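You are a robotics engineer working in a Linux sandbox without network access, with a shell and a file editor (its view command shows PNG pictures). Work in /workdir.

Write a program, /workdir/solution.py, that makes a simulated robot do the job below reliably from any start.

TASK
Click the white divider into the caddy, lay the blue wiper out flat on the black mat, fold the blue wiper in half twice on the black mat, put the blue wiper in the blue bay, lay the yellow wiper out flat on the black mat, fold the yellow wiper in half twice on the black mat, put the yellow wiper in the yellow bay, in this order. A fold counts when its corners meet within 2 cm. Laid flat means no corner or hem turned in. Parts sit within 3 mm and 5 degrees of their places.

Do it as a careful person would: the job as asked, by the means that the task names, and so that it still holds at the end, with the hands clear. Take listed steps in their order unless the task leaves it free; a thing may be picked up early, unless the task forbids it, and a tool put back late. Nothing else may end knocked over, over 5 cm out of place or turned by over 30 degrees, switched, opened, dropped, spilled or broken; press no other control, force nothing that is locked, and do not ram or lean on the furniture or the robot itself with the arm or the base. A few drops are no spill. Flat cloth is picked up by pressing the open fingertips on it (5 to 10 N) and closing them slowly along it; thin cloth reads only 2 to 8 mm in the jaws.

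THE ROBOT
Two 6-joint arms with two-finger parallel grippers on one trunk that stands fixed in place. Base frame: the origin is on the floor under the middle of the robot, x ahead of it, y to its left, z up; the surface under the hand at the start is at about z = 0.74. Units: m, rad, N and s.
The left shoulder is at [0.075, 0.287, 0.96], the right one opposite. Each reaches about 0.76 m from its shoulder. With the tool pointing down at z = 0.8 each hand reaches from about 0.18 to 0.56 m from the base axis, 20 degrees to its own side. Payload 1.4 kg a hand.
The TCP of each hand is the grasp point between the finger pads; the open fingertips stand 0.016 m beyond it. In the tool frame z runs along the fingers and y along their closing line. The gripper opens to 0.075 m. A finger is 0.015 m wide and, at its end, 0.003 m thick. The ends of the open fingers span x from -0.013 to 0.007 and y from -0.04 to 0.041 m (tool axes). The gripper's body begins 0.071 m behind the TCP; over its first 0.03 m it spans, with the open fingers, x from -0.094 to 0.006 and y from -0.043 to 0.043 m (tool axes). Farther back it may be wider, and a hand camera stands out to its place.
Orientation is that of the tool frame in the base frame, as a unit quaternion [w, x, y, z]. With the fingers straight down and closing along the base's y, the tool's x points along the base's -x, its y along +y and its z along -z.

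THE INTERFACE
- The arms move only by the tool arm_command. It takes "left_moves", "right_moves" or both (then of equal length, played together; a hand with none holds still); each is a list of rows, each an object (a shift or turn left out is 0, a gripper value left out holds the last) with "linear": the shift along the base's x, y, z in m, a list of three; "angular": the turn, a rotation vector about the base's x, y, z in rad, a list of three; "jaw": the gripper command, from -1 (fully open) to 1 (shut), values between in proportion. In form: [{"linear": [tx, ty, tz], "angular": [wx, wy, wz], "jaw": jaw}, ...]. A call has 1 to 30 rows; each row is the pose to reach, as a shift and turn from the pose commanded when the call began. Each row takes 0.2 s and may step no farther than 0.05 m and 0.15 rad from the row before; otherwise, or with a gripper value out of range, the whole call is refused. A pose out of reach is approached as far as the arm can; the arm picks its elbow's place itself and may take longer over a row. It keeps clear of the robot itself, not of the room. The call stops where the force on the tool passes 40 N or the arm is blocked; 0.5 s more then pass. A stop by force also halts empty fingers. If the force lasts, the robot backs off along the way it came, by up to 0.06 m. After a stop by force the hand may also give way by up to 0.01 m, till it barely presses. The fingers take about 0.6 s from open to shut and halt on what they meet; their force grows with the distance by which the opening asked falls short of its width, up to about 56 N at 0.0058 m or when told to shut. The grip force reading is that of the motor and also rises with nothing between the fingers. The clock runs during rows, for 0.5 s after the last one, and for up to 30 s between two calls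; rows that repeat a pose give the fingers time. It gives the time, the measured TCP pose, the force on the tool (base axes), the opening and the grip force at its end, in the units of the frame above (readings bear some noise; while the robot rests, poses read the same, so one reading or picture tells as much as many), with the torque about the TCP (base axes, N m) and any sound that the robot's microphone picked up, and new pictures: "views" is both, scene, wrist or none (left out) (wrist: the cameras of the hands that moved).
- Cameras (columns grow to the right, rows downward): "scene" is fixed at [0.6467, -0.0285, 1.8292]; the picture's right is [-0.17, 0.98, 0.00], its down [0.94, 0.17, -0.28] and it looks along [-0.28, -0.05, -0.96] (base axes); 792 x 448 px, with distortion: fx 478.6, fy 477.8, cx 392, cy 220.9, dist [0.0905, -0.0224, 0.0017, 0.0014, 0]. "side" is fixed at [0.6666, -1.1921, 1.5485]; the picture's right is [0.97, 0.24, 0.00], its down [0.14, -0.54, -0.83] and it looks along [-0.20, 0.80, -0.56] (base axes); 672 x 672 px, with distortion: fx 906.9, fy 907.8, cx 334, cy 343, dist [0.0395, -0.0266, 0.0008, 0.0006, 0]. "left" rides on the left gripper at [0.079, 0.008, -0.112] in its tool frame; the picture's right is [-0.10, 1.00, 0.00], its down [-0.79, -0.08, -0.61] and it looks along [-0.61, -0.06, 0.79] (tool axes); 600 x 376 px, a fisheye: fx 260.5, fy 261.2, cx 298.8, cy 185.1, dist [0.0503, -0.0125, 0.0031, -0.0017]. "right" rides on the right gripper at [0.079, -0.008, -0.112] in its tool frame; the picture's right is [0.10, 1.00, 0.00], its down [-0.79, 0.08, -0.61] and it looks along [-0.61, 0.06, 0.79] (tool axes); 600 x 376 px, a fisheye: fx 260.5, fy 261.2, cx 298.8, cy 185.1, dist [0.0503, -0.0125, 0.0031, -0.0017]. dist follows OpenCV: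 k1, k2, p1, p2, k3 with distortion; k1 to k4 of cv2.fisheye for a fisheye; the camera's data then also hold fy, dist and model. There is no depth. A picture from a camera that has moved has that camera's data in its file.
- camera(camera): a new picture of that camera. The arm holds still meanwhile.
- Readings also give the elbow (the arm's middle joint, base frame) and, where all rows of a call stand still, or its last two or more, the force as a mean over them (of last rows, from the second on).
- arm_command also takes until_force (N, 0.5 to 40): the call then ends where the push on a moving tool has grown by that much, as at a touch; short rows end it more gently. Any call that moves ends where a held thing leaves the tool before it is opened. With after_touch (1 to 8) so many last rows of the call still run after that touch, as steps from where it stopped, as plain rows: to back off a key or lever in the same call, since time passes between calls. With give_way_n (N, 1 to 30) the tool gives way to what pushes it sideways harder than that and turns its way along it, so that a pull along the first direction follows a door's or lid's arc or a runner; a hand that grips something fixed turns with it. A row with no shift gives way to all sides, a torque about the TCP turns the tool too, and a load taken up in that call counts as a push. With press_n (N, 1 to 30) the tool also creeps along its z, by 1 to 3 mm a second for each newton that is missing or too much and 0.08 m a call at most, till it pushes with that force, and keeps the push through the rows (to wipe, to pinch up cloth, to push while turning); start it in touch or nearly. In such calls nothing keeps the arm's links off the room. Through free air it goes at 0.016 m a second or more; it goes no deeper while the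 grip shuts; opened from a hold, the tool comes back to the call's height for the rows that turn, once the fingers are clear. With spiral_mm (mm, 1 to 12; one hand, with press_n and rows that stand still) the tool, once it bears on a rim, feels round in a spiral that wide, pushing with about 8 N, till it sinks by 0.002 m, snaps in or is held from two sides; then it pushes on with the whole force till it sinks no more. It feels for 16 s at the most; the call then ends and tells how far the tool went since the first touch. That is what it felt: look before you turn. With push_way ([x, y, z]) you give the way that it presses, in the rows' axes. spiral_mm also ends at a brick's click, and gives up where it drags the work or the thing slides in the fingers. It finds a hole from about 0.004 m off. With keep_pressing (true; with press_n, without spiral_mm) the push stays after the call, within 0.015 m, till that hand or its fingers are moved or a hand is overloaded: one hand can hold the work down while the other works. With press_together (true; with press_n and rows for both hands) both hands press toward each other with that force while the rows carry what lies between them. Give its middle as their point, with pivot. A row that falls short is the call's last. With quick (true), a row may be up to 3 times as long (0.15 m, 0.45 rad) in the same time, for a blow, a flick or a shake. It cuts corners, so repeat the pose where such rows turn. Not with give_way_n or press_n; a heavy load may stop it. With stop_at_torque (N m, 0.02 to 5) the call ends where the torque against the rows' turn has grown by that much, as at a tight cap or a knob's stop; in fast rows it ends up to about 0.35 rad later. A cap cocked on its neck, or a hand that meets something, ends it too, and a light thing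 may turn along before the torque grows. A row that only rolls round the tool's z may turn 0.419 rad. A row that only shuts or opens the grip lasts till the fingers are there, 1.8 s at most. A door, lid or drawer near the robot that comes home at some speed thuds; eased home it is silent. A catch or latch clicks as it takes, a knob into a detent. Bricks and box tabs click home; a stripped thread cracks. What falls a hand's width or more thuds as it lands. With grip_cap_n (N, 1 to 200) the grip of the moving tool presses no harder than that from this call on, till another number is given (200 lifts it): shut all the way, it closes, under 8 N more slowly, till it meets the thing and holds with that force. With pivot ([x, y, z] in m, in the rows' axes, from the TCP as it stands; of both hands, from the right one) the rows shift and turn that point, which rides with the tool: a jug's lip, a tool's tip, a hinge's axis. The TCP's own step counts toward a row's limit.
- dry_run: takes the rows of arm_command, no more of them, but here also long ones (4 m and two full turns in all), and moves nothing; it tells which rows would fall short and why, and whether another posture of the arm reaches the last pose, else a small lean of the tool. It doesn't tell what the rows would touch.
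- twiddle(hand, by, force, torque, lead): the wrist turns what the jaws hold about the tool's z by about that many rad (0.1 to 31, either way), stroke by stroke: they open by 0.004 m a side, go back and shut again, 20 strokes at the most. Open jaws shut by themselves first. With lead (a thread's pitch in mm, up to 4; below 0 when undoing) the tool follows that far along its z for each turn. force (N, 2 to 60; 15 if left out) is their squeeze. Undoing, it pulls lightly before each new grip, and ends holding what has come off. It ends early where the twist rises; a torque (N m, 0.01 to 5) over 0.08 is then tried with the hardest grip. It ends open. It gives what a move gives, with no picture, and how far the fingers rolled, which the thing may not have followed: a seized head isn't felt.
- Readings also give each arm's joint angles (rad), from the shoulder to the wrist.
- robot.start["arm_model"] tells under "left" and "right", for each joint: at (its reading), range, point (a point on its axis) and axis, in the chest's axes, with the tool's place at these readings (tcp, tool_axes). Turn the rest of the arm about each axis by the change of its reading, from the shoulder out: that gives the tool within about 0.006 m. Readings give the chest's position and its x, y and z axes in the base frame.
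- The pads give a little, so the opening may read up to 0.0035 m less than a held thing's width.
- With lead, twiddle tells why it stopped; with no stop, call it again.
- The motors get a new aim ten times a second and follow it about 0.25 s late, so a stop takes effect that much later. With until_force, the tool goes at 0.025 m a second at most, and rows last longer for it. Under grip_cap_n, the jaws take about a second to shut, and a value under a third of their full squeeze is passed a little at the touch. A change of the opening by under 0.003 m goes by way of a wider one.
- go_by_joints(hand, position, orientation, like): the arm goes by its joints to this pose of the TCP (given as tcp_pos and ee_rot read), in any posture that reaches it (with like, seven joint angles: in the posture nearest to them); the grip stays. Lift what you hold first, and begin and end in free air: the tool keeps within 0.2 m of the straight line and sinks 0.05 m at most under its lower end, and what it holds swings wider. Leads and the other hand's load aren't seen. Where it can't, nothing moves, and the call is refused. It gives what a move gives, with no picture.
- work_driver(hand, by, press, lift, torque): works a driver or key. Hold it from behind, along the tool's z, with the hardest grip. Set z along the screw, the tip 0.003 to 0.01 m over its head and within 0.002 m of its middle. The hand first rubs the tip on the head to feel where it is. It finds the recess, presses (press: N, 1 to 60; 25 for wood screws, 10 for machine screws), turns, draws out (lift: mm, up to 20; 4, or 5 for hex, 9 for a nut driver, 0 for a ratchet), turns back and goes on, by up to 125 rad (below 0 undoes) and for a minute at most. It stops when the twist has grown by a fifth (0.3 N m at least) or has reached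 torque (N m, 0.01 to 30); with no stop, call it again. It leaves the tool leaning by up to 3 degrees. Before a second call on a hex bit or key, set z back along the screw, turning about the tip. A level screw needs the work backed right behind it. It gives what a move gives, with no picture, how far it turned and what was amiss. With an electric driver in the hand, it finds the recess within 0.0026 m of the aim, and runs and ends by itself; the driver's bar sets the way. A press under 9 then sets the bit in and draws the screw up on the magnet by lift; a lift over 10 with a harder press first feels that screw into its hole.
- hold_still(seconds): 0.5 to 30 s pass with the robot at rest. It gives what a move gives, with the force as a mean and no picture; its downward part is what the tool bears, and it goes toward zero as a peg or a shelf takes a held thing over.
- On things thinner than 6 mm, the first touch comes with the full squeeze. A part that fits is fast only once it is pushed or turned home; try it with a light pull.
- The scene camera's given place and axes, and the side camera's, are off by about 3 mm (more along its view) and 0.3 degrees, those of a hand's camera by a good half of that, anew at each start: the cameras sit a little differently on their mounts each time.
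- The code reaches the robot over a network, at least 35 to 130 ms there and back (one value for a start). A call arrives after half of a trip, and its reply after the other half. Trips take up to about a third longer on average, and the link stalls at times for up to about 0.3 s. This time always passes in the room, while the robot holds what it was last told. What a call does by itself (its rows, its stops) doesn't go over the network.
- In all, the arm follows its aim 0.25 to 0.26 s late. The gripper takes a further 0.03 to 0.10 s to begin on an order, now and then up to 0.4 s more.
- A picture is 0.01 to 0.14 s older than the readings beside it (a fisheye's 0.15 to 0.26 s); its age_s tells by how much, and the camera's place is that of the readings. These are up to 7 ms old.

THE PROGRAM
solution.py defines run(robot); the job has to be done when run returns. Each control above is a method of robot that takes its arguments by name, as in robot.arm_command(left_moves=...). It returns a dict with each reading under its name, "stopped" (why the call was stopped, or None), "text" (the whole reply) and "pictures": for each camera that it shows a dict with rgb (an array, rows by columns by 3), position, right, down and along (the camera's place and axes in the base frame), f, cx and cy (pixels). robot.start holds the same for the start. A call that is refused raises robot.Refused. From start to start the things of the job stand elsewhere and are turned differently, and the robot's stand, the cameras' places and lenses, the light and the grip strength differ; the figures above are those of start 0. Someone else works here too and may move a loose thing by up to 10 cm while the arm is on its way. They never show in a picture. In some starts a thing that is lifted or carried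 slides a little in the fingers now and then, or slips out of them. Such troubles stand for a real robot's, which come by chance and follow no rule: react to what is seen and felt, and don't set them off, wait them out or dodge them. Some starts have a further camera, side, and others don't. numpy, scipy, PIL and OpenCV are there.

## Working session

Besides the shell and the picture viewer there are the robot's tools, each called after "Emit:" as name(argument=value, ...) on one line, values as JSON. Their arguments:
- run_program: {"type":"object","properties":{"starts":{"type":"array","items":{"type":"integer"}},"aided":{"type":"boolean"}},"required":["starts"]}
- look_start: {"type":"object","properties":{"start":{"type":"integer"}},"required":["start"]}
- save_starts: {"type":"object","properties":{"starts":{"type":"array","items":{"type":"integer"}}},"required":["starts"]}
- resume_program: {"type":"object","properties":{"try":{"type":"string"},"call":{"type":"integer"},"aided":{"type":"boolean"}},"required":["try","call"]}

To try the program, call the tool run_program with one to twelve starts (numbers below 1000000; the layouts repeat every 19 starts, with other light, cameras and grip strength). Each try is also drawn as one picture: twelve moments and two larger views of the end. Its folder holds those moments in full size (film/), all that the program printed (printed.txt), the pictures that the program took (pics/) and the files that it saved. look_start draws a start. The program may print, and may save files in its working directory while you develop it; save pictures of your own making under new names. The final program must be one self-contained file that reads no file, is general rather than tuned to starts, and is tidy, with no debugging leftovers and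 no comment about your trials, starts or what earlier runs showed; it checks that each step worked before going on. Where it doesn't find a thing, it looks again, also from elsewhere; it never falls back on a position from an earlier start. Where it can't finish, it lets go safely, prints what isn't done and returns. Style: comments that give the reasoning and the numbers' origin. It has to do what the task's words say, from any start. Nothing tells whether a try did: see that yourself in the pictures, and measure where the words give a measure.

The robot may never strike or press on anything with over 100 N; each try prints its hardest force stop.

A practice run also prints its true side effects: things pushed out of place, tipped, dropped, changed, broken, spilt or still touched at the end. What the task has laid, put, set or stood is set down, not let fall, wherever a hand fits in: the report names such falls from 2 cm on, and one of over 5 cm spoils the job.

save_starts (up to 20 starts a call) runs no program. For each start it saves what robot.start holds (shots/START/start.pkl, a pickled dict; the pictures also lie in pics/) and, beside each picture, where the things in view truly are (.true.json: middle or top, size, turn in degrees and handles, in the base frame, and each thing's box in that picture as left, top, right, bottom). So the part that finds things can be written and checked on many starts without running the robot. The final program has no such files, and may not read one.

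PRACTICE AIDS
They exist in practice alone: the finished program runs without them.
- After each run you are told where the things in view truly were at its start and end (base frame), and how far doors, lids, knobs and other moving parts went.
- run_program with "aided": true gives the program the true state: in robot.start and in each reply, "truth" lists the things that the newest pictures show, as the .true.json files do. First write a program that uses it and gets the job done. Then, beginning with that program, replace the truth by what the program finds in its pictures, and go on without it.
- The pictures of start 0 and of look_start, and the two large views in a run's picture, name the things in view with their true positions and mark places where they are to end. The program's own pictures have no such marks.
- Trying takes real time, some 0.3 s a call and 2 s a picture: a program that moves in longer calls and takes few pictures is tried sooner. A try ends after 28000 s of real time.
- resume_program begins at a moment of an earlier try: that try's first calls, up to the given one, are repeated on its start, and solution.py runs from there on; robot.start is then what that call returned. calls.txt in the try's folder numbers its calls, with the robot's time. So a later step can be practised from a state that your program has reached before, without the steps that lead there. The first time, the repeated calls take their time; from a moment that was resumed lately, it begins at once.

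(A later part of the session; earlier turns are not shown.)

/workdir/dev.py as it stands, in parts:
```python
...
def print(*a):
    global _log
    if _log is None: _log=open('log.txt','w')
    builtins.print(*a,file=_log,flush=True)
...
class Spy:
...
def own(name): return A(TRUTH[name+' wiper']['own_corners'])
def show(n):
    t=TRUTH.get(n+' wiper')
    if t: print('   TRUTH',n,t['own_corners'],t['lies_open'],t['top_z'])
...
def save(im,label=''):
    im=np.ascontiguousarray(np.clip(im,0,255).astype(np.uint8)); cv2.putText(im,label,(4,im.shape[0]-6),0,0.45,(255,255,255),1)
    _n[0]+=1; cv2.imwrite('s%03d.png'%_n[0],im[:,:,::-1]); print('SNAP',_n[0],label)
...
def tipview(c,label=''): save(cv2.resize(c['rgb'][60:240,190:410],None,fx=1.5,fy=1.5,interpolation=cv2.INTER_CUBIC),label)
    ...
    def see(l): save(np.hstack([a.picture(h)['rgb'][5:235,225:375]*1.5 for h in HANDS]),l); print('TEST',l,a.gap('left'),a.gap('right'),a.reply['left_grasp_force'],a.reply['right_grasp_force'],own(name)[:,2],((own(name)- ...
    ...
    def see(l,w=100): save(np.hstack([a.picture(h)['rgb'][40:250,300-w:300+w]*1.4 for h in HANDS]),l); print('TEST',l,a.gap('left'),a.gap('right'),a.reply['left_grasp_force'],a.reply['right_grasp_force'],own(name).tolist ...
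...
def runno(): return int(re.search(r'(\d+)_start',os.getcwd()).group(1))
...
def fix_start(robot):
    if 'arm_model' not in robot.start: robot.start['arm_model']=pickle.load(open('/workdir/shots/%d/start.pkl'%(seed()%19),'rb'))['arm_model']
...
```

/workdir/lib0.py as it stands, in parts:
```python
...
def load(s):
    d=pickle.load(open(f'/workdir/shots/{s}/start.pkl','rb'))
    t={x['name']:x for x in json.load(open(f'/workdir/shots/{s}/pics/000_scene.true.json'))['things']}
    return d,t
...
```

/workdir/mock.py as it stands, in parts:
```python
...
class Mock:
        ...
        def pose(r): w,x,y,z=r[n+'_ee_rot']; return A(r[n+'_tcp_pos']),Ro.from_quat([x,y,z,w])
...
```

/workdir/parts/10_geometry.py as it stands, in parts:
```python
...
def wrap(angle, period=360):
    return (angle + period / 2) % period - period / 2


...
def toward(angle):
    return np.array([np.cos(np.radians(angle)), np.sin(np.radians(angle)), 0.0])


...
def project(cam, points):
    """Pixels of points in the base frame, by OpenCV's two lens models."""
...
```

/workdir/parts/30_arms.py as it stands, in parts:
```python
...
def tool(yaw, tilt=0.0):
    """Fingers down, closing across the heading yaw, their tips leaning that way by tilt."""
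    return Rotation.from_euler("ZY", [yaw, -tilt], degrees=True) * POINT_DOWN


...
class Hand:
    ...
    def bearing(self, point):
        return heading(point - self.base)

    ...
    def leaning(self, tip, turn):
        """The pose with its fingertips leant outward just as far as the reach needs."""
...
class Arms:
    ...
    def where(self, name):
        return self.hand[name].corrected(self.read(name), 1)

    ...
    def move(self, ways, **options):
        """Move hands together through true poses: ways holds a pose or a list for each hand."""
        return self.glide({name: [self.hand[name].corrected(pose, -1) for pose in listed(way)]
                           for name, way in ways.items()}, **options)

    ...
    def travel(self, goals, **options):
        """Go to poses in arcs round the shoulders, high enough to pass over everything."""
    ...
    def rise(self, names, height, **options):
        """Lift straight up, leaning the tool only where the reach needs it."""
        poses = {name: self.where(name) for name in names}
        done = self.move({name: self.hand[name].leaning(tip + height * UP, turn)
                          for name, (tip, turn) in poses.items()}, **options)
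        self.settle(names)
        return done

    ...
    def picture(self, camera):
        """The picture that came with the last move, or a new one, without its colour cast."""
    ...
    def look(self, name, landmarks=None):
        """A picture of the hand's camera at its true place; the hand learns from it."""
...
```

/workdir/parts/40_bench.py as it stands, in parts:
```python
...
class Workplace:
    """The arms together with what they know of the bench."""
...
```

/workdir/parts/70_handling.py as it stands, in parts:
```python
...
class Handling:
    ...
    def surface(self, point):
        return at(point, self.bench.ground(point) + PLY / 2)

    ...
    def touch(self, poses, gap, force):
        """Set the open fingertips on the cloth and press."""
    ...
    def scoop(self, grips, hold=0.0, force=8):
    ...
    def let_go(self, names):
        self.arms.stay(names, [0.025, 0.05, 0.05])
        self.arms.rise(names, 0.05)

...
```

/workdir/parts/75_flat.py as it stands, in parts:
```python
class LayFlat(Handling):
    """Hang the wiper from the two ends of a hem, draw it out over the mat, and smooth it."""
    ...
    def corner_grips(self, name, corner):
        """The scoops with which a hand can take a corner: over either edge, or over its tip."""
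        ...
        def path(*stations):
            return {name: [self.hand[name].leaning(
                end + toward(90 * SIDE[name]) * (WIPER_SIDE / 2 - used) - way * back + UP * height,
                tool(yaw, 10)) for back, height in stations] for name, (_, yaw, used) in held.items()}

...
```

Emit:
run_program(starts=[19,20,21,22,24,26,28,30], aided=true)

```text
start 19: the program ran to its end; ended at 135 s after 42 calls; force stops 0; side effects: none; picture: runs/064_start19/film.png
truly, at the start (base frame, m): white divider middle [0.473, -0.329, 0.771], turned -3.0 degrees; blue wiper middle [0.311, 0.233, 0.759], its own corners [[0.251, 0.325, 0.741], [0.273, 0.221, 0.741], [0.31, 0.146, 0.741], [0.39, 0.306, 0.743]], 31% lying open; black mat top [0.47, -0.09, 0.743], turned -90.0 degrees; blue bay top [0.356, -0.46, 0.744], turned -90.0 degrees; yellow wiper middle [0.608, 0.206, 0.757], its own corners [[0.574, 0.253, 0.741], [0.655, 0.202, 0.741], [0.692, 0.13, 0.741], [0.486, 0.208, 0.741]], 33% lying open; yellow bay top [0.544, -0.46, 0.744], turned -90.0 degrees; wiper caddy middle [0.45, -0.46, 0.758], turned -90.0 degrees
truly, at the end (base frame, m): white divider middle [0.473, -0.329, 0.771], turned -3.0 degrees; blue wiper middle [0.311, 0.233, 0.759], its own corners [[0.251, 0.325, 0.741], [0.273, 0.221, 0.741], [0.31, 0.146, 0.741], [0.39, 0.306, 0.743]], 31% lying open; black mat top [0.47, -0.09, 0.743], turned -90.0 degrees; blue bay top [0.356, -0.46, 0.744], turned -90.0 degrees; yellow wiper middle [0.457, -0.04, 0.745], its own corners [[0.582, 0.119, 0.747], [0.61, -0.158, 0.756], [0.331, -0.198, 0.752], [0.317, 0.085, 0.745]], 98% lying open; yellow bay top [0.544, -0.46, 0.744], turned -90.0 degrees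; wiper caddy middle [0.45, -0.46, 0.758], turned -90.0 degrees; folded blue t-shirt middle [0.452, 0.801, 0.769], turned -89.0 degrees; folded blue t-shirt middle [0.46, 0.792, 0.749], turned -91.0 degrees

start 20: the program ran to its end; ended at 146 s after 42 calls; force stops 0; side effects: none; picture: runs/064_start20/film.png
truly, at the start (base frame, m): white divider middle [0.438, -0.227, 0.771], turned 1.0 degrees; blue wiper middle [0.395, 0.321, 0.76], its own corners [[0.341, 0.409, 0.741], [0.361, 0.308, 0.741], [0.394, 0.225, 0.741], [0.461, 0.392, 0.743]], 31% lying open; black mat top [0.52, 0.01, 0.743], turned -90.0 degrees; blue bay top [0.406, -0.36, 0.744], turned -90.0 degrees; yellow wiper middle [0.654, 0.312, 0.756], its own corners [[0.636, 0.361, 0.741], [0.703, 0.306, 0.741], [0.707, 0.198, 0.75], [0.52, 0.35, 0.741]], 36% lying open; yellow bay top [0.594, -0.36, 0.744], turned -90.0 degrees; wiper caddy middle [0.5, -0.36, 0.758], turned -90.0 degrees
truly, at the end (base frame, m): white divider middle [0.438, -0.227, 0.771], turned 1.0 degrees; blue wiper middle [0.448, 0.01, 0.745], its own corners [[0.335, 0.176, 0.747], [0.288, -0.101, 0.753], [0.54, -0.152, 0.744], [0.598, 0.121, 0.745]], 98% lying open; black mat top [0.52, 0.01, 0.743], turned -90.0 degrees; blue bay top [0.406, -0.36, 0.744], turned -90.0 degrees; yellow wiper middle [0.654, 0.312, 0.756], its own corners [[0.636, 0.361, 0.741], [0.703, 0.306, 0.741], [0.707, 0.198, 0.75], [0.52, 0.35, 0.741]], 36% lying open; yellow bay top [0.594, -0.36, 0.744], turned -90.0 degrees

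start 21: the program ran to its end; ended at 74 s after 23 calls; force stops 0; side effects: none; picture: runs/064_start21/film.png
truly, at the start (base frame, m): white divider middle [0.424, -0.333, 0.771], turned 2.0 degrees; blue wiper middle [0.321, 0.248, 0.762], its own corners [[0.276, 0.338, 0.741], [0.282, 0.236, 0.741], [0.331, 0.142, 0.741], [0.39, 0.315, 0.743]], 30% lying open; black mat top [0.47, -0.09, 0.743], turned -90.0 degrees; blue bay top [0.356, -0.46, 0.744], turned -90.0 degrees; yellow wiper middle [0.576, 0.195, 0.758], its own corners [[0.566, 0.26, 0.741], [0.625, 0.181, 0.741], [0.621, 0.081, 0.744], [0.458, 0.233, 0.741]], 33% lying open; yellow bay top [0.544, -0.46, 0.744], turned -90.0 degrees; wiper caddy middle [0.45, -0.46, 0.758], turned -90.0 degrees
truly, at the end (base frame, m): white divider middle [0.424, -0.333, 0.771], turned 2.0 degrees; blue wiper middle [0.321, 0.247, 0.762], its own corners [[0.276, 0.338, 0.741], [0.282, 0.236, 0.741], [0.329, 0.143, 0.741], [0.39, 0.315, 0.743]], 30% lying open; black mat top [0.47, -0.09, 0.743], turned -90.0 degrees; blue bay top [0.356, -0.46, 0.744], turned -90.0 degrees; yellow wiper middle [0.448, -0.044, 0.745], its own corners [[0.592, 0.1, 0.748], [0.582, -0.185, 0.744], [0.307, -0.178, 0.756], [0.317, 0.092, 0.744]], 96% lying open; yellow bay top [0.544, -0.46, 0.744], turned -90.0 degrees; wiper caddy middle [0.45, -0.46, 0.758], turned -90.0 degrees; folded blue t-shirt middle [0.452, 0.801, 0.769], turned -89.0 degrees

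start 22: the program ran to its end; ended at 128 s after 39 calls; force stops 0; side effects: none; picture: runs/064_start22/film.png
truly, at the start (base frame, m): white divider middle [0.37, -0.37, 0.771], turned 0.0 degrees; blue wiper middle [0.247, 0.204, 0.76], its own corners [[0.194, 0.272, 0.741], [0.202, 0.175, 0.741], [0.285, 0.087, 0.741], [0.32, 0.271, 0.743]], 30% lying open; black mat top [0.42, -0.14, 0.743], turned -90.0 degrees; blue bay top [0.306, -0.51, 0.744], turned -90.0 degrees; yellow wiper middle [0.544, 0.17, 0.757], its own corners [[0.505, 0.233, 0.741], [0.6, 0.185, 0.741], [0.614, 0.068, 0.748], [0.411, 0.177, 0.741]], 36% lying open; yellow bay top [0.494, -0.51, 0.744], turned -90.0 degrees; wiper caddy middle [0.4, -0.51, 0.758], turned -90.0 degrees
truly, at the end (base frame, m): white divider middle [0.37, -0.37, 0.771], turned 0.0 degrees; blue wiper middle [0.503, -0.142, 0.749], its own corners [[0.592, 0.029, 0.747], [0.356, -0.076, 0.744], [0.437, -0.258, 0.744], [0.586, -0.248, 0.749]], 70% lying open; black mat top [0.42, -0.14, 0.743], turned -90.0 degrees; blue bay top [0.306, -0.51, 0.744], turned -90.0 degrees; yellow wiper middle [0.544, 0.167, 0.757], its own corners [[0.505, 0.233, 0.741], [0.6, 0.185, 0.741], [0.61, 0.039, 0.744], [0.425, 0.167, 0.741]], 38% lying open; yellow bay top [0.494, -0.51, 0.744], turned -90.0 degrees; wiper caddy middle [0.4, -0.51, 0.758], turned -90.0 degrees; folded blue t-shirt middle [0.402, 0.751, 0.769], turned -89.0 degrees; folded blue t-shirt middle [0.41, 0.742, 0.749], turned -91.0 degrees

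start 24: the program ran to its end; ended at 115 s after 35 calls; force stops 0; side effects: none; picture: runs/064_start24/film.png
truly, at the start (base frame, m): white divider middle [0.347, -0.28, 0.771], turned 1.0 degrees; blue wiper middle [0.259, 0.297, 0.759], its own corners [[0.196, 0.389, 0.741], [0.236, 0.291, 0.741], [0.297, 0.195, 0.741], [0.31, 0.388, 0.743]], 31% lying open; black mat top [0.42, -0.04, 0.743], turned -90.0 degrees; blue bay top [0.306, -0.41, 0.744], turned -90.0 degrees; yellow wiper middle [0.544, 0.201, 0.758], its own corners [[0.528, 0.255, 0.746], [0.593, 0.209, 0.741], [0.62, 0.108, 0.745], [0.427, 0.216, 0.741]], 33% lying open; yellow bay top [0.494, -0.41, 0.744], turned -90.0 degrees; wiper caddy middle [0.4, -0.41, 0.758], turned -90.0 degrees
truly, at the end (base frame, m): white divider middle [0.347, -0.28, 0.771], turned 1.0 degrees; blue wiper middle [0.453, -0.019, 0.748], its own corners [[0.328, 0.117, 0.744], [0.341, -0.089, 0.745], [0.553, -0.137, 0.744], [0.585, 0.109, 0.747]], 78% lying open; black mat top [0.42, -0.04, 0.743], turned -90.0 degrees; blue bay top [0.306, -0.41, 0.744], turned -90.0 degrees; yellow wiper middle [0.544, 0.2, 0.758], its own corners [[0.528, 0.255, 0.746], [0.593, 0.209, 0.741], [0.62, 0.106, 0.745], [0.434, 0.188, 0.741]], 31% lying open; yellow bay top [0.494, -0.41, 0.744], turned -90.0 degrees; wiper caddy middle [0.4, -0.41, 0.758], turned -90.0 degrees; folded blue t-shirt middle [0.402, 0.851, 0.769], turned -89.0 degrees; folded blue t-shirt middle [0.41, 0.842, 0.749], turned -91.0 degrees

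start 26: the program ran to its end; ended at 78 s after 22 calls; force stops 0; side effects: none; picture: runs/064_start26/film.png
truly, at the start (base frame, m): white divider middle [0.396, -0.275, 0.771], turned 0.0 degrees; blue wiper middle [0.325, 0.29, 0.763], its own corners [[0.246, 0.356, 0.741], [0.298, 0.286, 0.741], [0.316, 0.213, 0.741], [0.419, 0.348, 0.744]], 26% lying open; black mat top [0.47, -0.04, 0.743], turned -90.0 degrees; blue bay top [0.356, -0.41, 0.744], turned -90.0 degrees; yellow wiper middle [0.635, 0.287, 0.757], its own corners [[0.626, 0.358, 0.741], [0.681, 0.268, 0.741], [0.664, 0.173, 0.745], [0.512, 0.341, 0.741]], 35% lying open; yellow bay top [0.544, -0.41, 0.744], turned -90.0 degrees; wiper caddy middle [0.45, -0.41, 0.758], turned -90.0 degrees
truly, at the end (base frame, m): white divider middle [0.396, -0.275, 0.771], turned 0.0 degrees; blue wiper middle [0.444, 0.006, 0.745], its own corners [[0.307, 0.157, 0.744], [0.304, -0.122, 0.745], [0.582, -0.142, 0.75], [0.579, 0.134, 0.744]], 97% lying open; black mat top [0.47, -0.04, 0.743], turned -90.0 degrees; blue bay top [0.356, -0.41, 0.744], turned -90.0 degrees; yellow wiper middle [0.635, 0.287, 0.757], its own corners [[0.626, 0.358, 0.741], [0.681, 0.268, 0.741], [0.664, 0.173, 0.745], [0.512, 0.341, 0.741]], 35% lying open; yellow bay top [0.544, -0.41, 0.744], turned -90.0 degrees; wiper caddy middle [0.45, -0.41, 0.758], turned -90.0 degrees

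start 28: the program ran to its end; ended at 108 s after 33 calls; force stops 0; side effects: none; picture: runs/064_start28/film.png
truly, at the start (base frame, m): white divider middle [0.377, -0.279, 0.771], turned -4.0 degrees; blue wiper middle [0.295, 0.271, 0.76], its own corners [[0.241, 0.359, 0.741], [0.261, 0.258, 0.741], [0.294, 0.175, 0.741], [0.361, 0.342, 0.743]], 31% lying open; black mat top [0.42, -0.04, 0.743], turned -90.0 degrees; blue bay top [0.306, -0.41, 0.744], turned -90.0 degrees; yellow wiper middle [0.573, 0.25, 0.757], its own corners [[0.564, 0.323, 0.741], [0.629, 0.239, 0.741], [0.614, 0.137, 0.744], [0.459, 0.299, 0.741]], 35% lying open; yellow bay top [0.494, -0.41, 0.744], turned -90.0 degrees; wiper caddy middle [0.4, -0.41, 0.758], turned -90.0 degrees
truly, at the end (base frame, m): white divider middle [0.377, -0.279, 0.771], turned -4.0 degrees; blue wiper middle [0.446, -0.018, 0.745], its own corners [[0.313, 0.134, 0.751], [0.299, -0.141, 0.747], [0.578, -0.158, 0.744], [0.586, 0.111, 0.744]], 97% lying open; black mat top [0.42, -0.04, 0.743], turned -90.0 degrees; blue bay top [0.306, -0.41, 0.744], turned -90.0 degrees; yellow wiper middle [0.573, 0.25, 0.757], its own corners [[0.564, 0.323, 0.741], [0.629, 0.239, 0.741], [0.614, 0.137, 0.744], [0.459, 0.299, 0.741]], 35% lying open; yellow bay top [0.494, -0.41, 0.744], turned -90.0 degrees; wiper caddy middle [0.4, -0.41, 0.758], turned -90.0 degrees; folded blue t-shirt middle [0.402, 0.851, 0.769], turned -89.0 degrees; folded blue t-shirt middle [0.41, 0.842, 0.749], turned -91.0 degrees

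start 30: the program ran to its end; ended at 90 s after 29 calls; force stops 0; side effects: none; picture: runs/064_start30/film.png
truly, at the start (base frame, m): white divider middle [0.37, -0.22, 0.771], turned 0.0 degrees; blue wiper middle [0.295, 0.321, 0.76], its own corners [[0.241, 0.409, 0.741], [0.261, 0.308, 0.741], [0.294, 0.225, 0.741], [0.361, 0.392, 0.743]], 31% lying open; black mat top [0.42, 0.01, 0.743], turned -90.0 degrees; blue bay top [0.306, -0.36, 0.744], turned -90.0 degrees; yellow wiper middle [0.557, 0.359, 0.758], its own corners [[0.553, 0.424, 0.742], [0.609, 0.351, 0.741], [0.625, 0.281, 0.741], [0.429, 0.354, 0.741]], 32% lying open; yellow bay top [0.494, -0.36, 0.744], turned -90.0 degrees; wiper caddy middle [0.4, -0.36, 0.758], turned -90.0 degrees
truly, at the end (base frame, m): white divider middle [0.37, -0.22, 0.771], turned 0.0 degrees; blue wiper middle [0.452, 0.0, 0.744], its own corners [[0.304, 0.14, 0.744], [0.321, -0.138, 0.744], [0.591, -0.14, 0.745], [0.582, 0.14, 0.744]], 96% lying open; black mat top [0.42, 0.01, 0.743], turned -90.0 degrees; blue bay top [0.306, -0.36, 0.744], turned -90.0 degrees; yellow wiper middle [0.557, 0.359, 0.758], its own corners [[0.553, 0.424, 0.742], [0.609, 0.351, 0.741], [0.625, 0.281, 0.741], [0.429, 0.354, 0.741]], 32% lying open; yellow bay top [0.494, -0.36, 0.744], turned -90.0 degrees; wiper caddy middle [0.4, -0.36, 0.758], turned -90.0 degrees
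```

```bash
cd /workdir && ./lg 064 216 '>>|rouble|Error|line |TEST hang' 40
```

```text
15:50:59
TEST hang [(-90, 10), (0, 20)]
TEST trouble it is not in the fingers
TEST hang [(-90, 10), (90, 10)]
TEST hang [(-90, 10), (90, 10)]
TEST hang [(-90, 10), (90, 10)]
TEST hang [(-45, 24), (90, 10)]
TEST hang [(-90, 10), (0, 10)]
TEST hang [(-90, 10), (90, 10)]
TEST hang [(-45, 24), (90, 10)]
TEST trouble it is not in the fingers
TEST trouble it is not in the fingers
TEST hang [(-90, 10), (90, 10)]
TEST hang [(-90, 10), (90, 10)]
TEST trouble it is not in the fingers
TEST hang [(-90, 10), (90, 10)]
TEST hang [(-90, 10), (90, 10)]
TEST hang [(-90, 10), (90, 10)]
TEST trouble it is not in the fingers
TEST hang [(-90, 10), (90, 10)]
42 135.3 s arm_command
42 146.0 s arm_command
23 74.2 s arm_command
39 127.7 s arm_command
35 115.4 s arm_command
22 77.7 s arm_command
33 108.0 s arm_command
29 90.0 s arm_command
```

View /workdir/tmp/a.png

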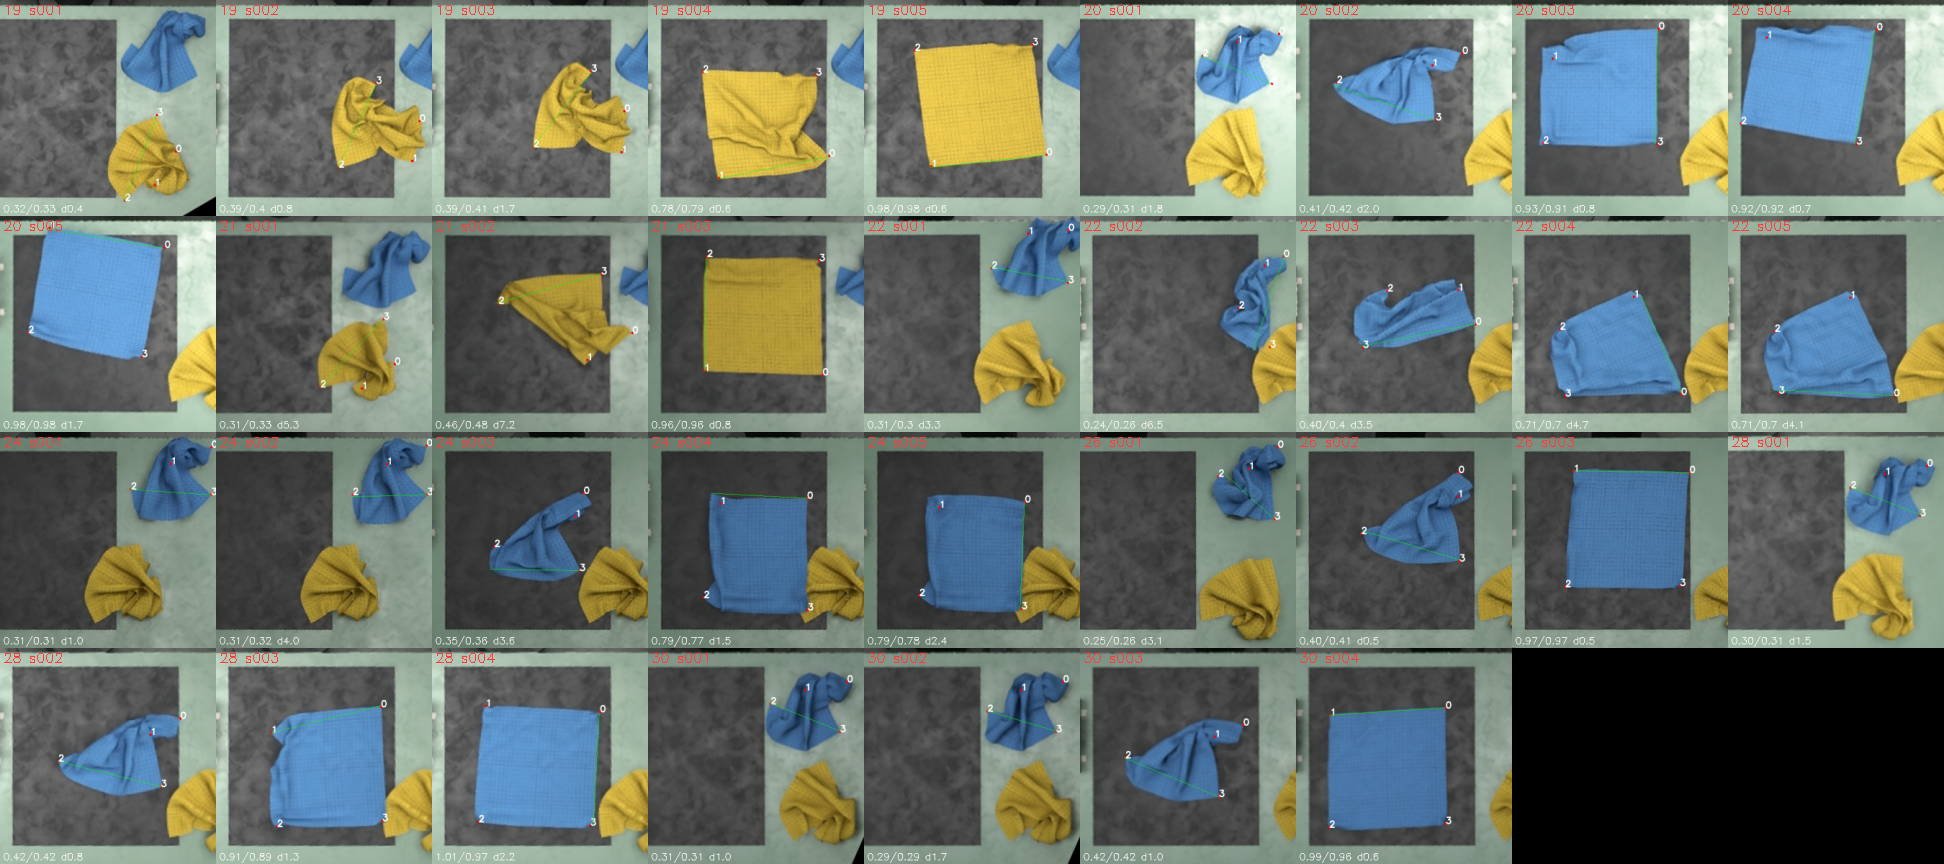

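```bash
cd /workdir && grep -h -B4 "TEST trouble" runs/064*/log.txt | grep -v "look\|still" | cut -c1-200; ls runs/064_start28/pics | tail -4; python3 - <<'E'
import cv2,glob,numpy as np
ims=[]
for s in(20,21,26,28,30,24):
    f=sorted(glob.glob(f'/workdir/runs/064_start{s}/film/*'))
    if s==20: print(f)
    im=cv2.imread(sorted(glob.glob(f'/workdir/runs/064_start{s}/pics/*scene.png'))[-1]); import json
    c=json.load(open(sorted(glob.glob(f'/workdir/runs/064_start{s}/pics/*scene.json'))[-1])) if glob.glob(f'/workdir/runs/064_start{s}/pics/*scene.json') else None
    print(im.shape,c is not None)
E
```

```text
#25 hang/scoop t79(+1.8) | l [0.3937, 0.0378, 0.7618] F[-3.7, 1.0, 9.7] gap 2.5 g56 | r [0.5447, -0.0601, 0.7636] F[3.4, -0.1, 11.2] gap 1.4 g56
#26 hang/carry/glide t80(+1.2) | l [0.4037, 0.0304, 0.8041] F[-0.5, -0.6, -1.5] gap 2.5 g56 | r [0.532, -0.0612, 0.803] F[0.5, -0.9, -0.3] gap 1.3 g56
#27 hang/carry/glide t87(+6.6) | l [0.6317, 0.0762, 1.0379] F[3.0, -0.9, 0.2] gap 2.5 g56 | r [0.6178, -0.1702, 1.0468] F[-5.3, -0.3, -2.3] gap 0.4 g56
#28 hang/carry/glide t88(+1.1) | l [0.6316, 0.0762, 1.0378] F[1.89, -0.88, 0.78] gap 2.5 g56 | r [0.6178, -0.1702, 1.0469] F[-3.13, -0.37, -1.68] gap 0.4 g56
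TEST trouble it is not in the fingers
--
#33 hang/scoop/touch/glide t108(+2.1) | l [0.5702, 0.0363, 0.7625] F[-6.6, 2.9, 4.4] gap 48.6 g0 | r [0.5857, -0.2274, 0.7653] F[4.3, 0.0, 1.2] gap 39.6 g0
#34 hang/scoop/touch/stay t110(+1.3) | l [0.5701, 0.0359, 0.762] F[0.13, -0.05, 8.66] gap 48.5 g0 | r [0.5855, -0.2277, 0.763] F[0.65, 0.29, 6.39] gap 39.6 g0
#35 hang/scoop t112(+1.8) | l [0.5687, 0.0221, 0.7609] F[-1.1, 3.2, 7.1] gap 0.0 g40 | r [0.5755, -0.2341, 0.7641] F[1.6, 1.2, 11.5] gap 8.9 g23
TEST trouble it is not in the fingers
--
#5 tow/scoop/touch/glide t19(+2.1) | l [0.299, 0.2044, 0.7602] F[1.6, -0.6, 2.4] gap 47.9 g0
#6 tow/scoop/touch/stay t21(+1.4) | l [0.2988, 0.2045, 0.7591] F[-1.53, 0.06, 8.98] gap 47.9 g0
#7 tow/scoop t23(+1.8) | l [0.3111, 0.2201, 0.7597] F[-1.7, -1.9, 12.0] gap 0.0 g1
TEST trouble it is not in the fingers
--
#30 hang/scoop/touch/glide t103(+2.1) | l [0.3284, 0.0948, 0.7653] F[-0.2, 0.8, 1.8] gap 40.1 g0 | r [0.3184, -0.0976, 0.7696] F[-0.5, -1.1, 3.1] gap 39.8 g0
#31 hang/scoop/touch/stay t104(+1.4) | l [0.3279, 0.0948, 0.763] F[0.26, 0.19, 8.48] gap 40.1 g0 | r [0.3183, -0.0981, 0.7689] F[-1.45, -1.73, 9.56] gap 39.8 g0
#32 hang/scoop t106(+1.8) | l [0.3404, 0.0959, 0.7631] F[-3.2, 0.6, 9.5] gap 2.2 g55 | r [0.3296, -0.1027, 0.7684] F[-2.9, 0.7, 9.4] gap 0.1 g42
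TEST trouble it is not in the fingers
--
#5 tow/scoop/touch/glide t18(+2.0) | l [0.3081, 0.2268, 0.761] F[-0.5, 0.9, 0.9] gap 39.7 g0
#6 tow/scoop/touch/stay t20(+1.4) | l [0.3078, 0.2273, 0.76] F[-1.03, 0.88, 8.75] gap 40.0 g0
#7 tow/scoop t22(+1.7) | l [0.3123, 0.2394, 0.7579] F[-1.3, -2.4, 11.9] gap 0.0 g44
TEST trouble it is not in the fingers
032_right.json
032_right.png
044_scene.json
044_scene.png
['/workdir/runs/064_start20/film/00_0s.png', '/workdir/runs/064_start20/film/01_6s.png', '/workdir/runs/064_start20/film/02_18s.png', '/workdir/runs/064_start20/film/03_34s.png', '/workdir/runs/064_start20/film/04_48s.png', '/workdir/runs/064_start20/film/05_62s.png', '/workdir/runs/064_start20/film/06_77s.png', '/workdir/runs/064_start20/film/07_89s.png', '/workdir/runs/064_start20/film/08_103s.png', '/workdir/runs/064_start20/film/09_118s.png', '/workdir/runs/064_start20/film/10_137s.png', '/workdir/runs/064_start20/film/11_146s.png']
(448, 792, 3) True
(448, 792, 3) True
(448, 792, 3) True
(448, 792, 3) True
(448, 792, 3) True
(448, 792, 3) True
```

View /workdir/runs/064_start28/film.png

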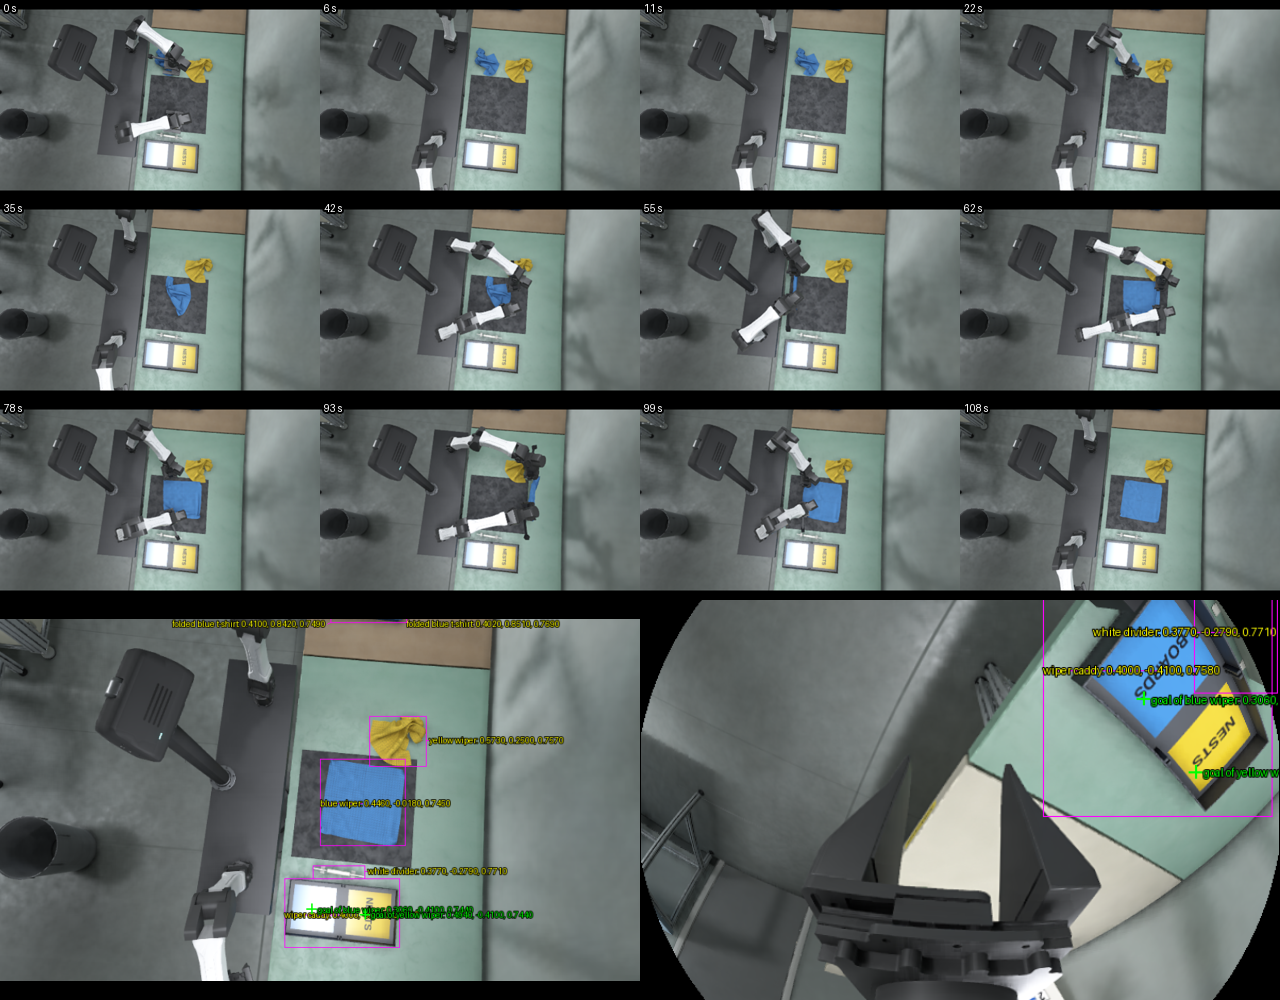

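```bash
cd /workdir && cat > solution.py <<'E'
import sys; sys.path.insert(0,'/workdir')
from dev import *
@guard
def run(robot):
    fix_start(robot); w=Workplace(robot); f=LayFlat(w,'blue'); a=w.arms; o=f.see(); h='left'; H=a.hand[h]
    def peek(l):
        p=own('blue')[3]; a.travel({h:H.leaning(at(p,0.775)+[-0.01,0.06,0],tool(-60,20))},gap=OPEN,views='wrist'); c=a.look(h); u,v=project(c,own('blue')[3]).astype(int)
        save(cv2.resize(c['rgb'][max(v-60,0):v+50,u-80:u+80],None,fx=2.5,fy=2.5,interpolation=cv2.INTER_CUBIC),l); show('blue')
    peek('before')
    def corner(): o=f.see(); return min(o.corners,key=lambda k:norm(k.tip-own('blue')[3]))
    for k in range(2):
        K=corner()
        if runno()==65:
            g=min(f.corner_grips(h,K),key=lambda g:abs(wrap(g.out-K.inward-180))+g.tilt/10); f.scoop({h:g},hold=0.004); tipview(a.picture(h),'held'); a.rise([h],0.02); f.let_go([h])
        else:
            d=toward(K.inward); P={h:H.pose(f.surface(K.tip+d*0.02),H.bearing(K.tip),10)}; f.touch(P,0.01,3); p,R=a.where(h); a.move({h:(p+d*0.035,R)},speed=0.04,press_n=3,views='wrist'); tipview(a.picture(h),'in'); a.move({h:(p,R)},speed=0.04,press_n=3); a.rise([h],0.05)
        peek('after')
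E
```

```text
(no output)
```

Emit:
resume_program(try="064_start28", call=33, aided=true)

```text
start 28: the program ran to its end; ended at 165 s after 23 calls; force stops 0; side effects: wiper yellow is still touched; picture: runs/065_start28/film.png
truly, at the start (base frame, m): white divider middle [0.377, -0.279, 0.771], turned -4.0 degrees; blue wiper middle [0.295, 0.271, 0.76], its own corners [[0.241, 0.359, 0.741], [0.261, 0.258, 0.741], [0.294, 0.175, 0.741], [0.361, 0.342, 0.743]], 31% lying open; black mat top [0.42, -0.04, 0.743], turned -90.0 degrees; blue bay top [0.306, -0.41, 0.744], turned -90.0 degrees; yellow wiper middle [0.573, 0.25, 0.757], its own corners [[0.564, 0.323, 0.741], [0.629, 0.239, 0.741], [0.614, 0.137, 0.744], [0.459, 0.299, 0.741]], 35% lying open; yellow bay top [0.494, -0.41, 0.744], turned -90.0 degrees; wiper caddy middle [0.4, -0.41, 0.758], turned -90.0 degrees
truly, at the end (base frame, m): white divider middle [0.377, -0.279, 0.771], turned -4.0 degrees; blue wiper middle [0.458, -0.007, 0.745], its own corners [[0.328, 0.147, 0.749], [0.309, -0.13, 0.748], [0.587, -0.147, 0.745], [0.592, 0.113, 0.744]], 98% lying open; black mat top [0.42, -0.04, 0.743], turned -90.0 degrees; blue bay top [0.306, -0.41, 0.744], turned -90.0 degrees; yellow wiper middle [0.573, 0.245, 0.757], its own corners [[0.564, 0.323, 0.741], [0.629, 0.239, 0.741], [0.576, 0.093, 0.744], [0.459, 0.3, 0.741]], 38% lying open; yellow bay top [0.494, -0.41, 0.744], turned -90.0 degrees; wiper caddy middle [0.4, -0.41, 0.758], turned -90.0 degrees
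```

Emit:
resume_program(try="064_start28", call=33, aided=true)

```text
start 28: the program ran to its end; ended at 165 s after 19 calls; force stops 0; side effects: none; picture: runs/066_start28/film.png
truly, at the start (base frame, m): white divider middle [0.377, -0.279, 0.771], turned -4.0 degrees; blue wiper middle [0.295, 0.271, 0.76], its own corners [[0.241, 0.359, 0.741], [0.261, 0.258, 0.741], [0.294, 0.175, 0.741], [0.361, 0.342, 0.743]], 31% lying open; black mat top [0.42, -0.04, 0.743], turned -90.0 degrees; blue bay top [0.306, -0.41, 0.744], turned -90.0 degrees; yellow wiper middle [0.573, 0.25, 0.757], its own corners [[0.564, 0.323, 0.741], [0.629, 0.239, 0.741], [0.614, 0.137, 0.744], [0.459, 0.299, 0.741]], 35% lying open; yellow bay top [0.494, -0.41, 0.744], turned -90.0 degrees; wiper caddy middle [0.4, -0.41, 0.758], turned -90.0 degrees
truly, at the end (base frame, m): white divider middle [0.377, -0.279, 0.771], turned -4.0 degrees; blue wiper middle [0.445, -0.018, 0.745], its own corners [[0.313, 0.135, 0.75], [0.299, -0.141, 0.747], [0.578, -0.158, 0.744], [0.584, 0.101, 0.744]], 96% lying open; black mat top [0.42, -0.04, 0.743], turned -90.0 degrees; blue bay top [0.306, -0.41, 0.744], turned -90.0 degrees; yellow wiper middle [0.573, 0.25, 0.757], its own corners [[0.564, 0.323, 0.741], [0.629, 0.239, 0.741], [0.614, 0.137, 0.744], [0.459, 0.299, 0.741]], 35% lying open; yellow bay top [0.494, -0.41, 0.744], turned -90.0 degrees; wiper caddy middle [0.4, -0.41, 0.758], turned -90.0 degrees
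```

```bash
cd /workdir && ./lg '06[56]' 270 '>>|rouble|Error|line |TRUTH' 40
```

```text
15:54:57
   TRUTH blue [[0.313, 0.134, 0.751], [0.299, -0.141, 0.747], [0.578, -0.158, 0.744], [0.586, 0.111, 0.744]] 0.97 0.755
   TRUTH blue [[0.313, 0.134, 0.751], [0.299, -0.141, 0.747], [0.578, -0.158, 0.744], [0.586, 0.111, 0.744]] 0.97 0.755
   TRUTH blue [[0.313, 0.134, 0.751], [0.299, -0.141, 0.747], [0.578, -0.158, 0.744], [0.586, 0.111, 0.744]] 0.97 0.755
   TRUTH blue [[0.317, 0.14, 0.749], [0.303, -0.138, 0.749], [0.583, -0.15, 0.744], [0.586, 0.11, 0.745]] 0.98 0.758
   TRUTH blue [[0.317, 0.14, 0.749], [0.303, -0.138, 0.749], [0.583, -0.15, 0.744], [0.586, 0.11, 0.745]] 0.98 0.758
   TRUTH blue [[0.328, 0.147, 0.749], [0.309, -0.13, 0.748], [0.587, -0.147, 0.745], [0.592, 0.113, 0.744]] 0.98 0.758
   TRUTH blue [[0.313, 0.134, 0.751], [0.299, -0.141, 0.747], [0.578, -0.158, 0.744], [0.586, 0.111, 0.744]] 0.97 0.755
   TRUTH blue [[0.313, 0.134, 0.751], [0.299, -0.141, 0.747], [0.578, -0.158, 0.744], [0.586, 0.111, 0.744]] 0.97 0.755
   TRUTH blue [[0.313, 0.134, 0.751], [0.299, -0.141, 0.747], [0.578, -0.158, 0.744], [0.586, 0.111, 0.744]] 0.97 0.755
   TRUTH blue [[0.313, 0.135, 0.75], [0.299, -0.141, 0.747], [0.578, -0.158, 0.744], [0.587, 0.107, 0.744]] 0.97 0.754
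   TRUTH blue [[0.313, 0.135, 0.75], [0.299, -0.141, 0.747], [0.578, -0.158, 0.744], [0.587, 0.107, 0.744]] 0.97 0.754
   TRUTH blue [[0.313, 0.135, 0.75], [0.299, -0.141, 0.747], [0.578, -0.158, 0.744], [0.584, 0.101, 0.744]] 0.96 0.755
56 165.0 s arm_command
52 165.0 s arm_command
```

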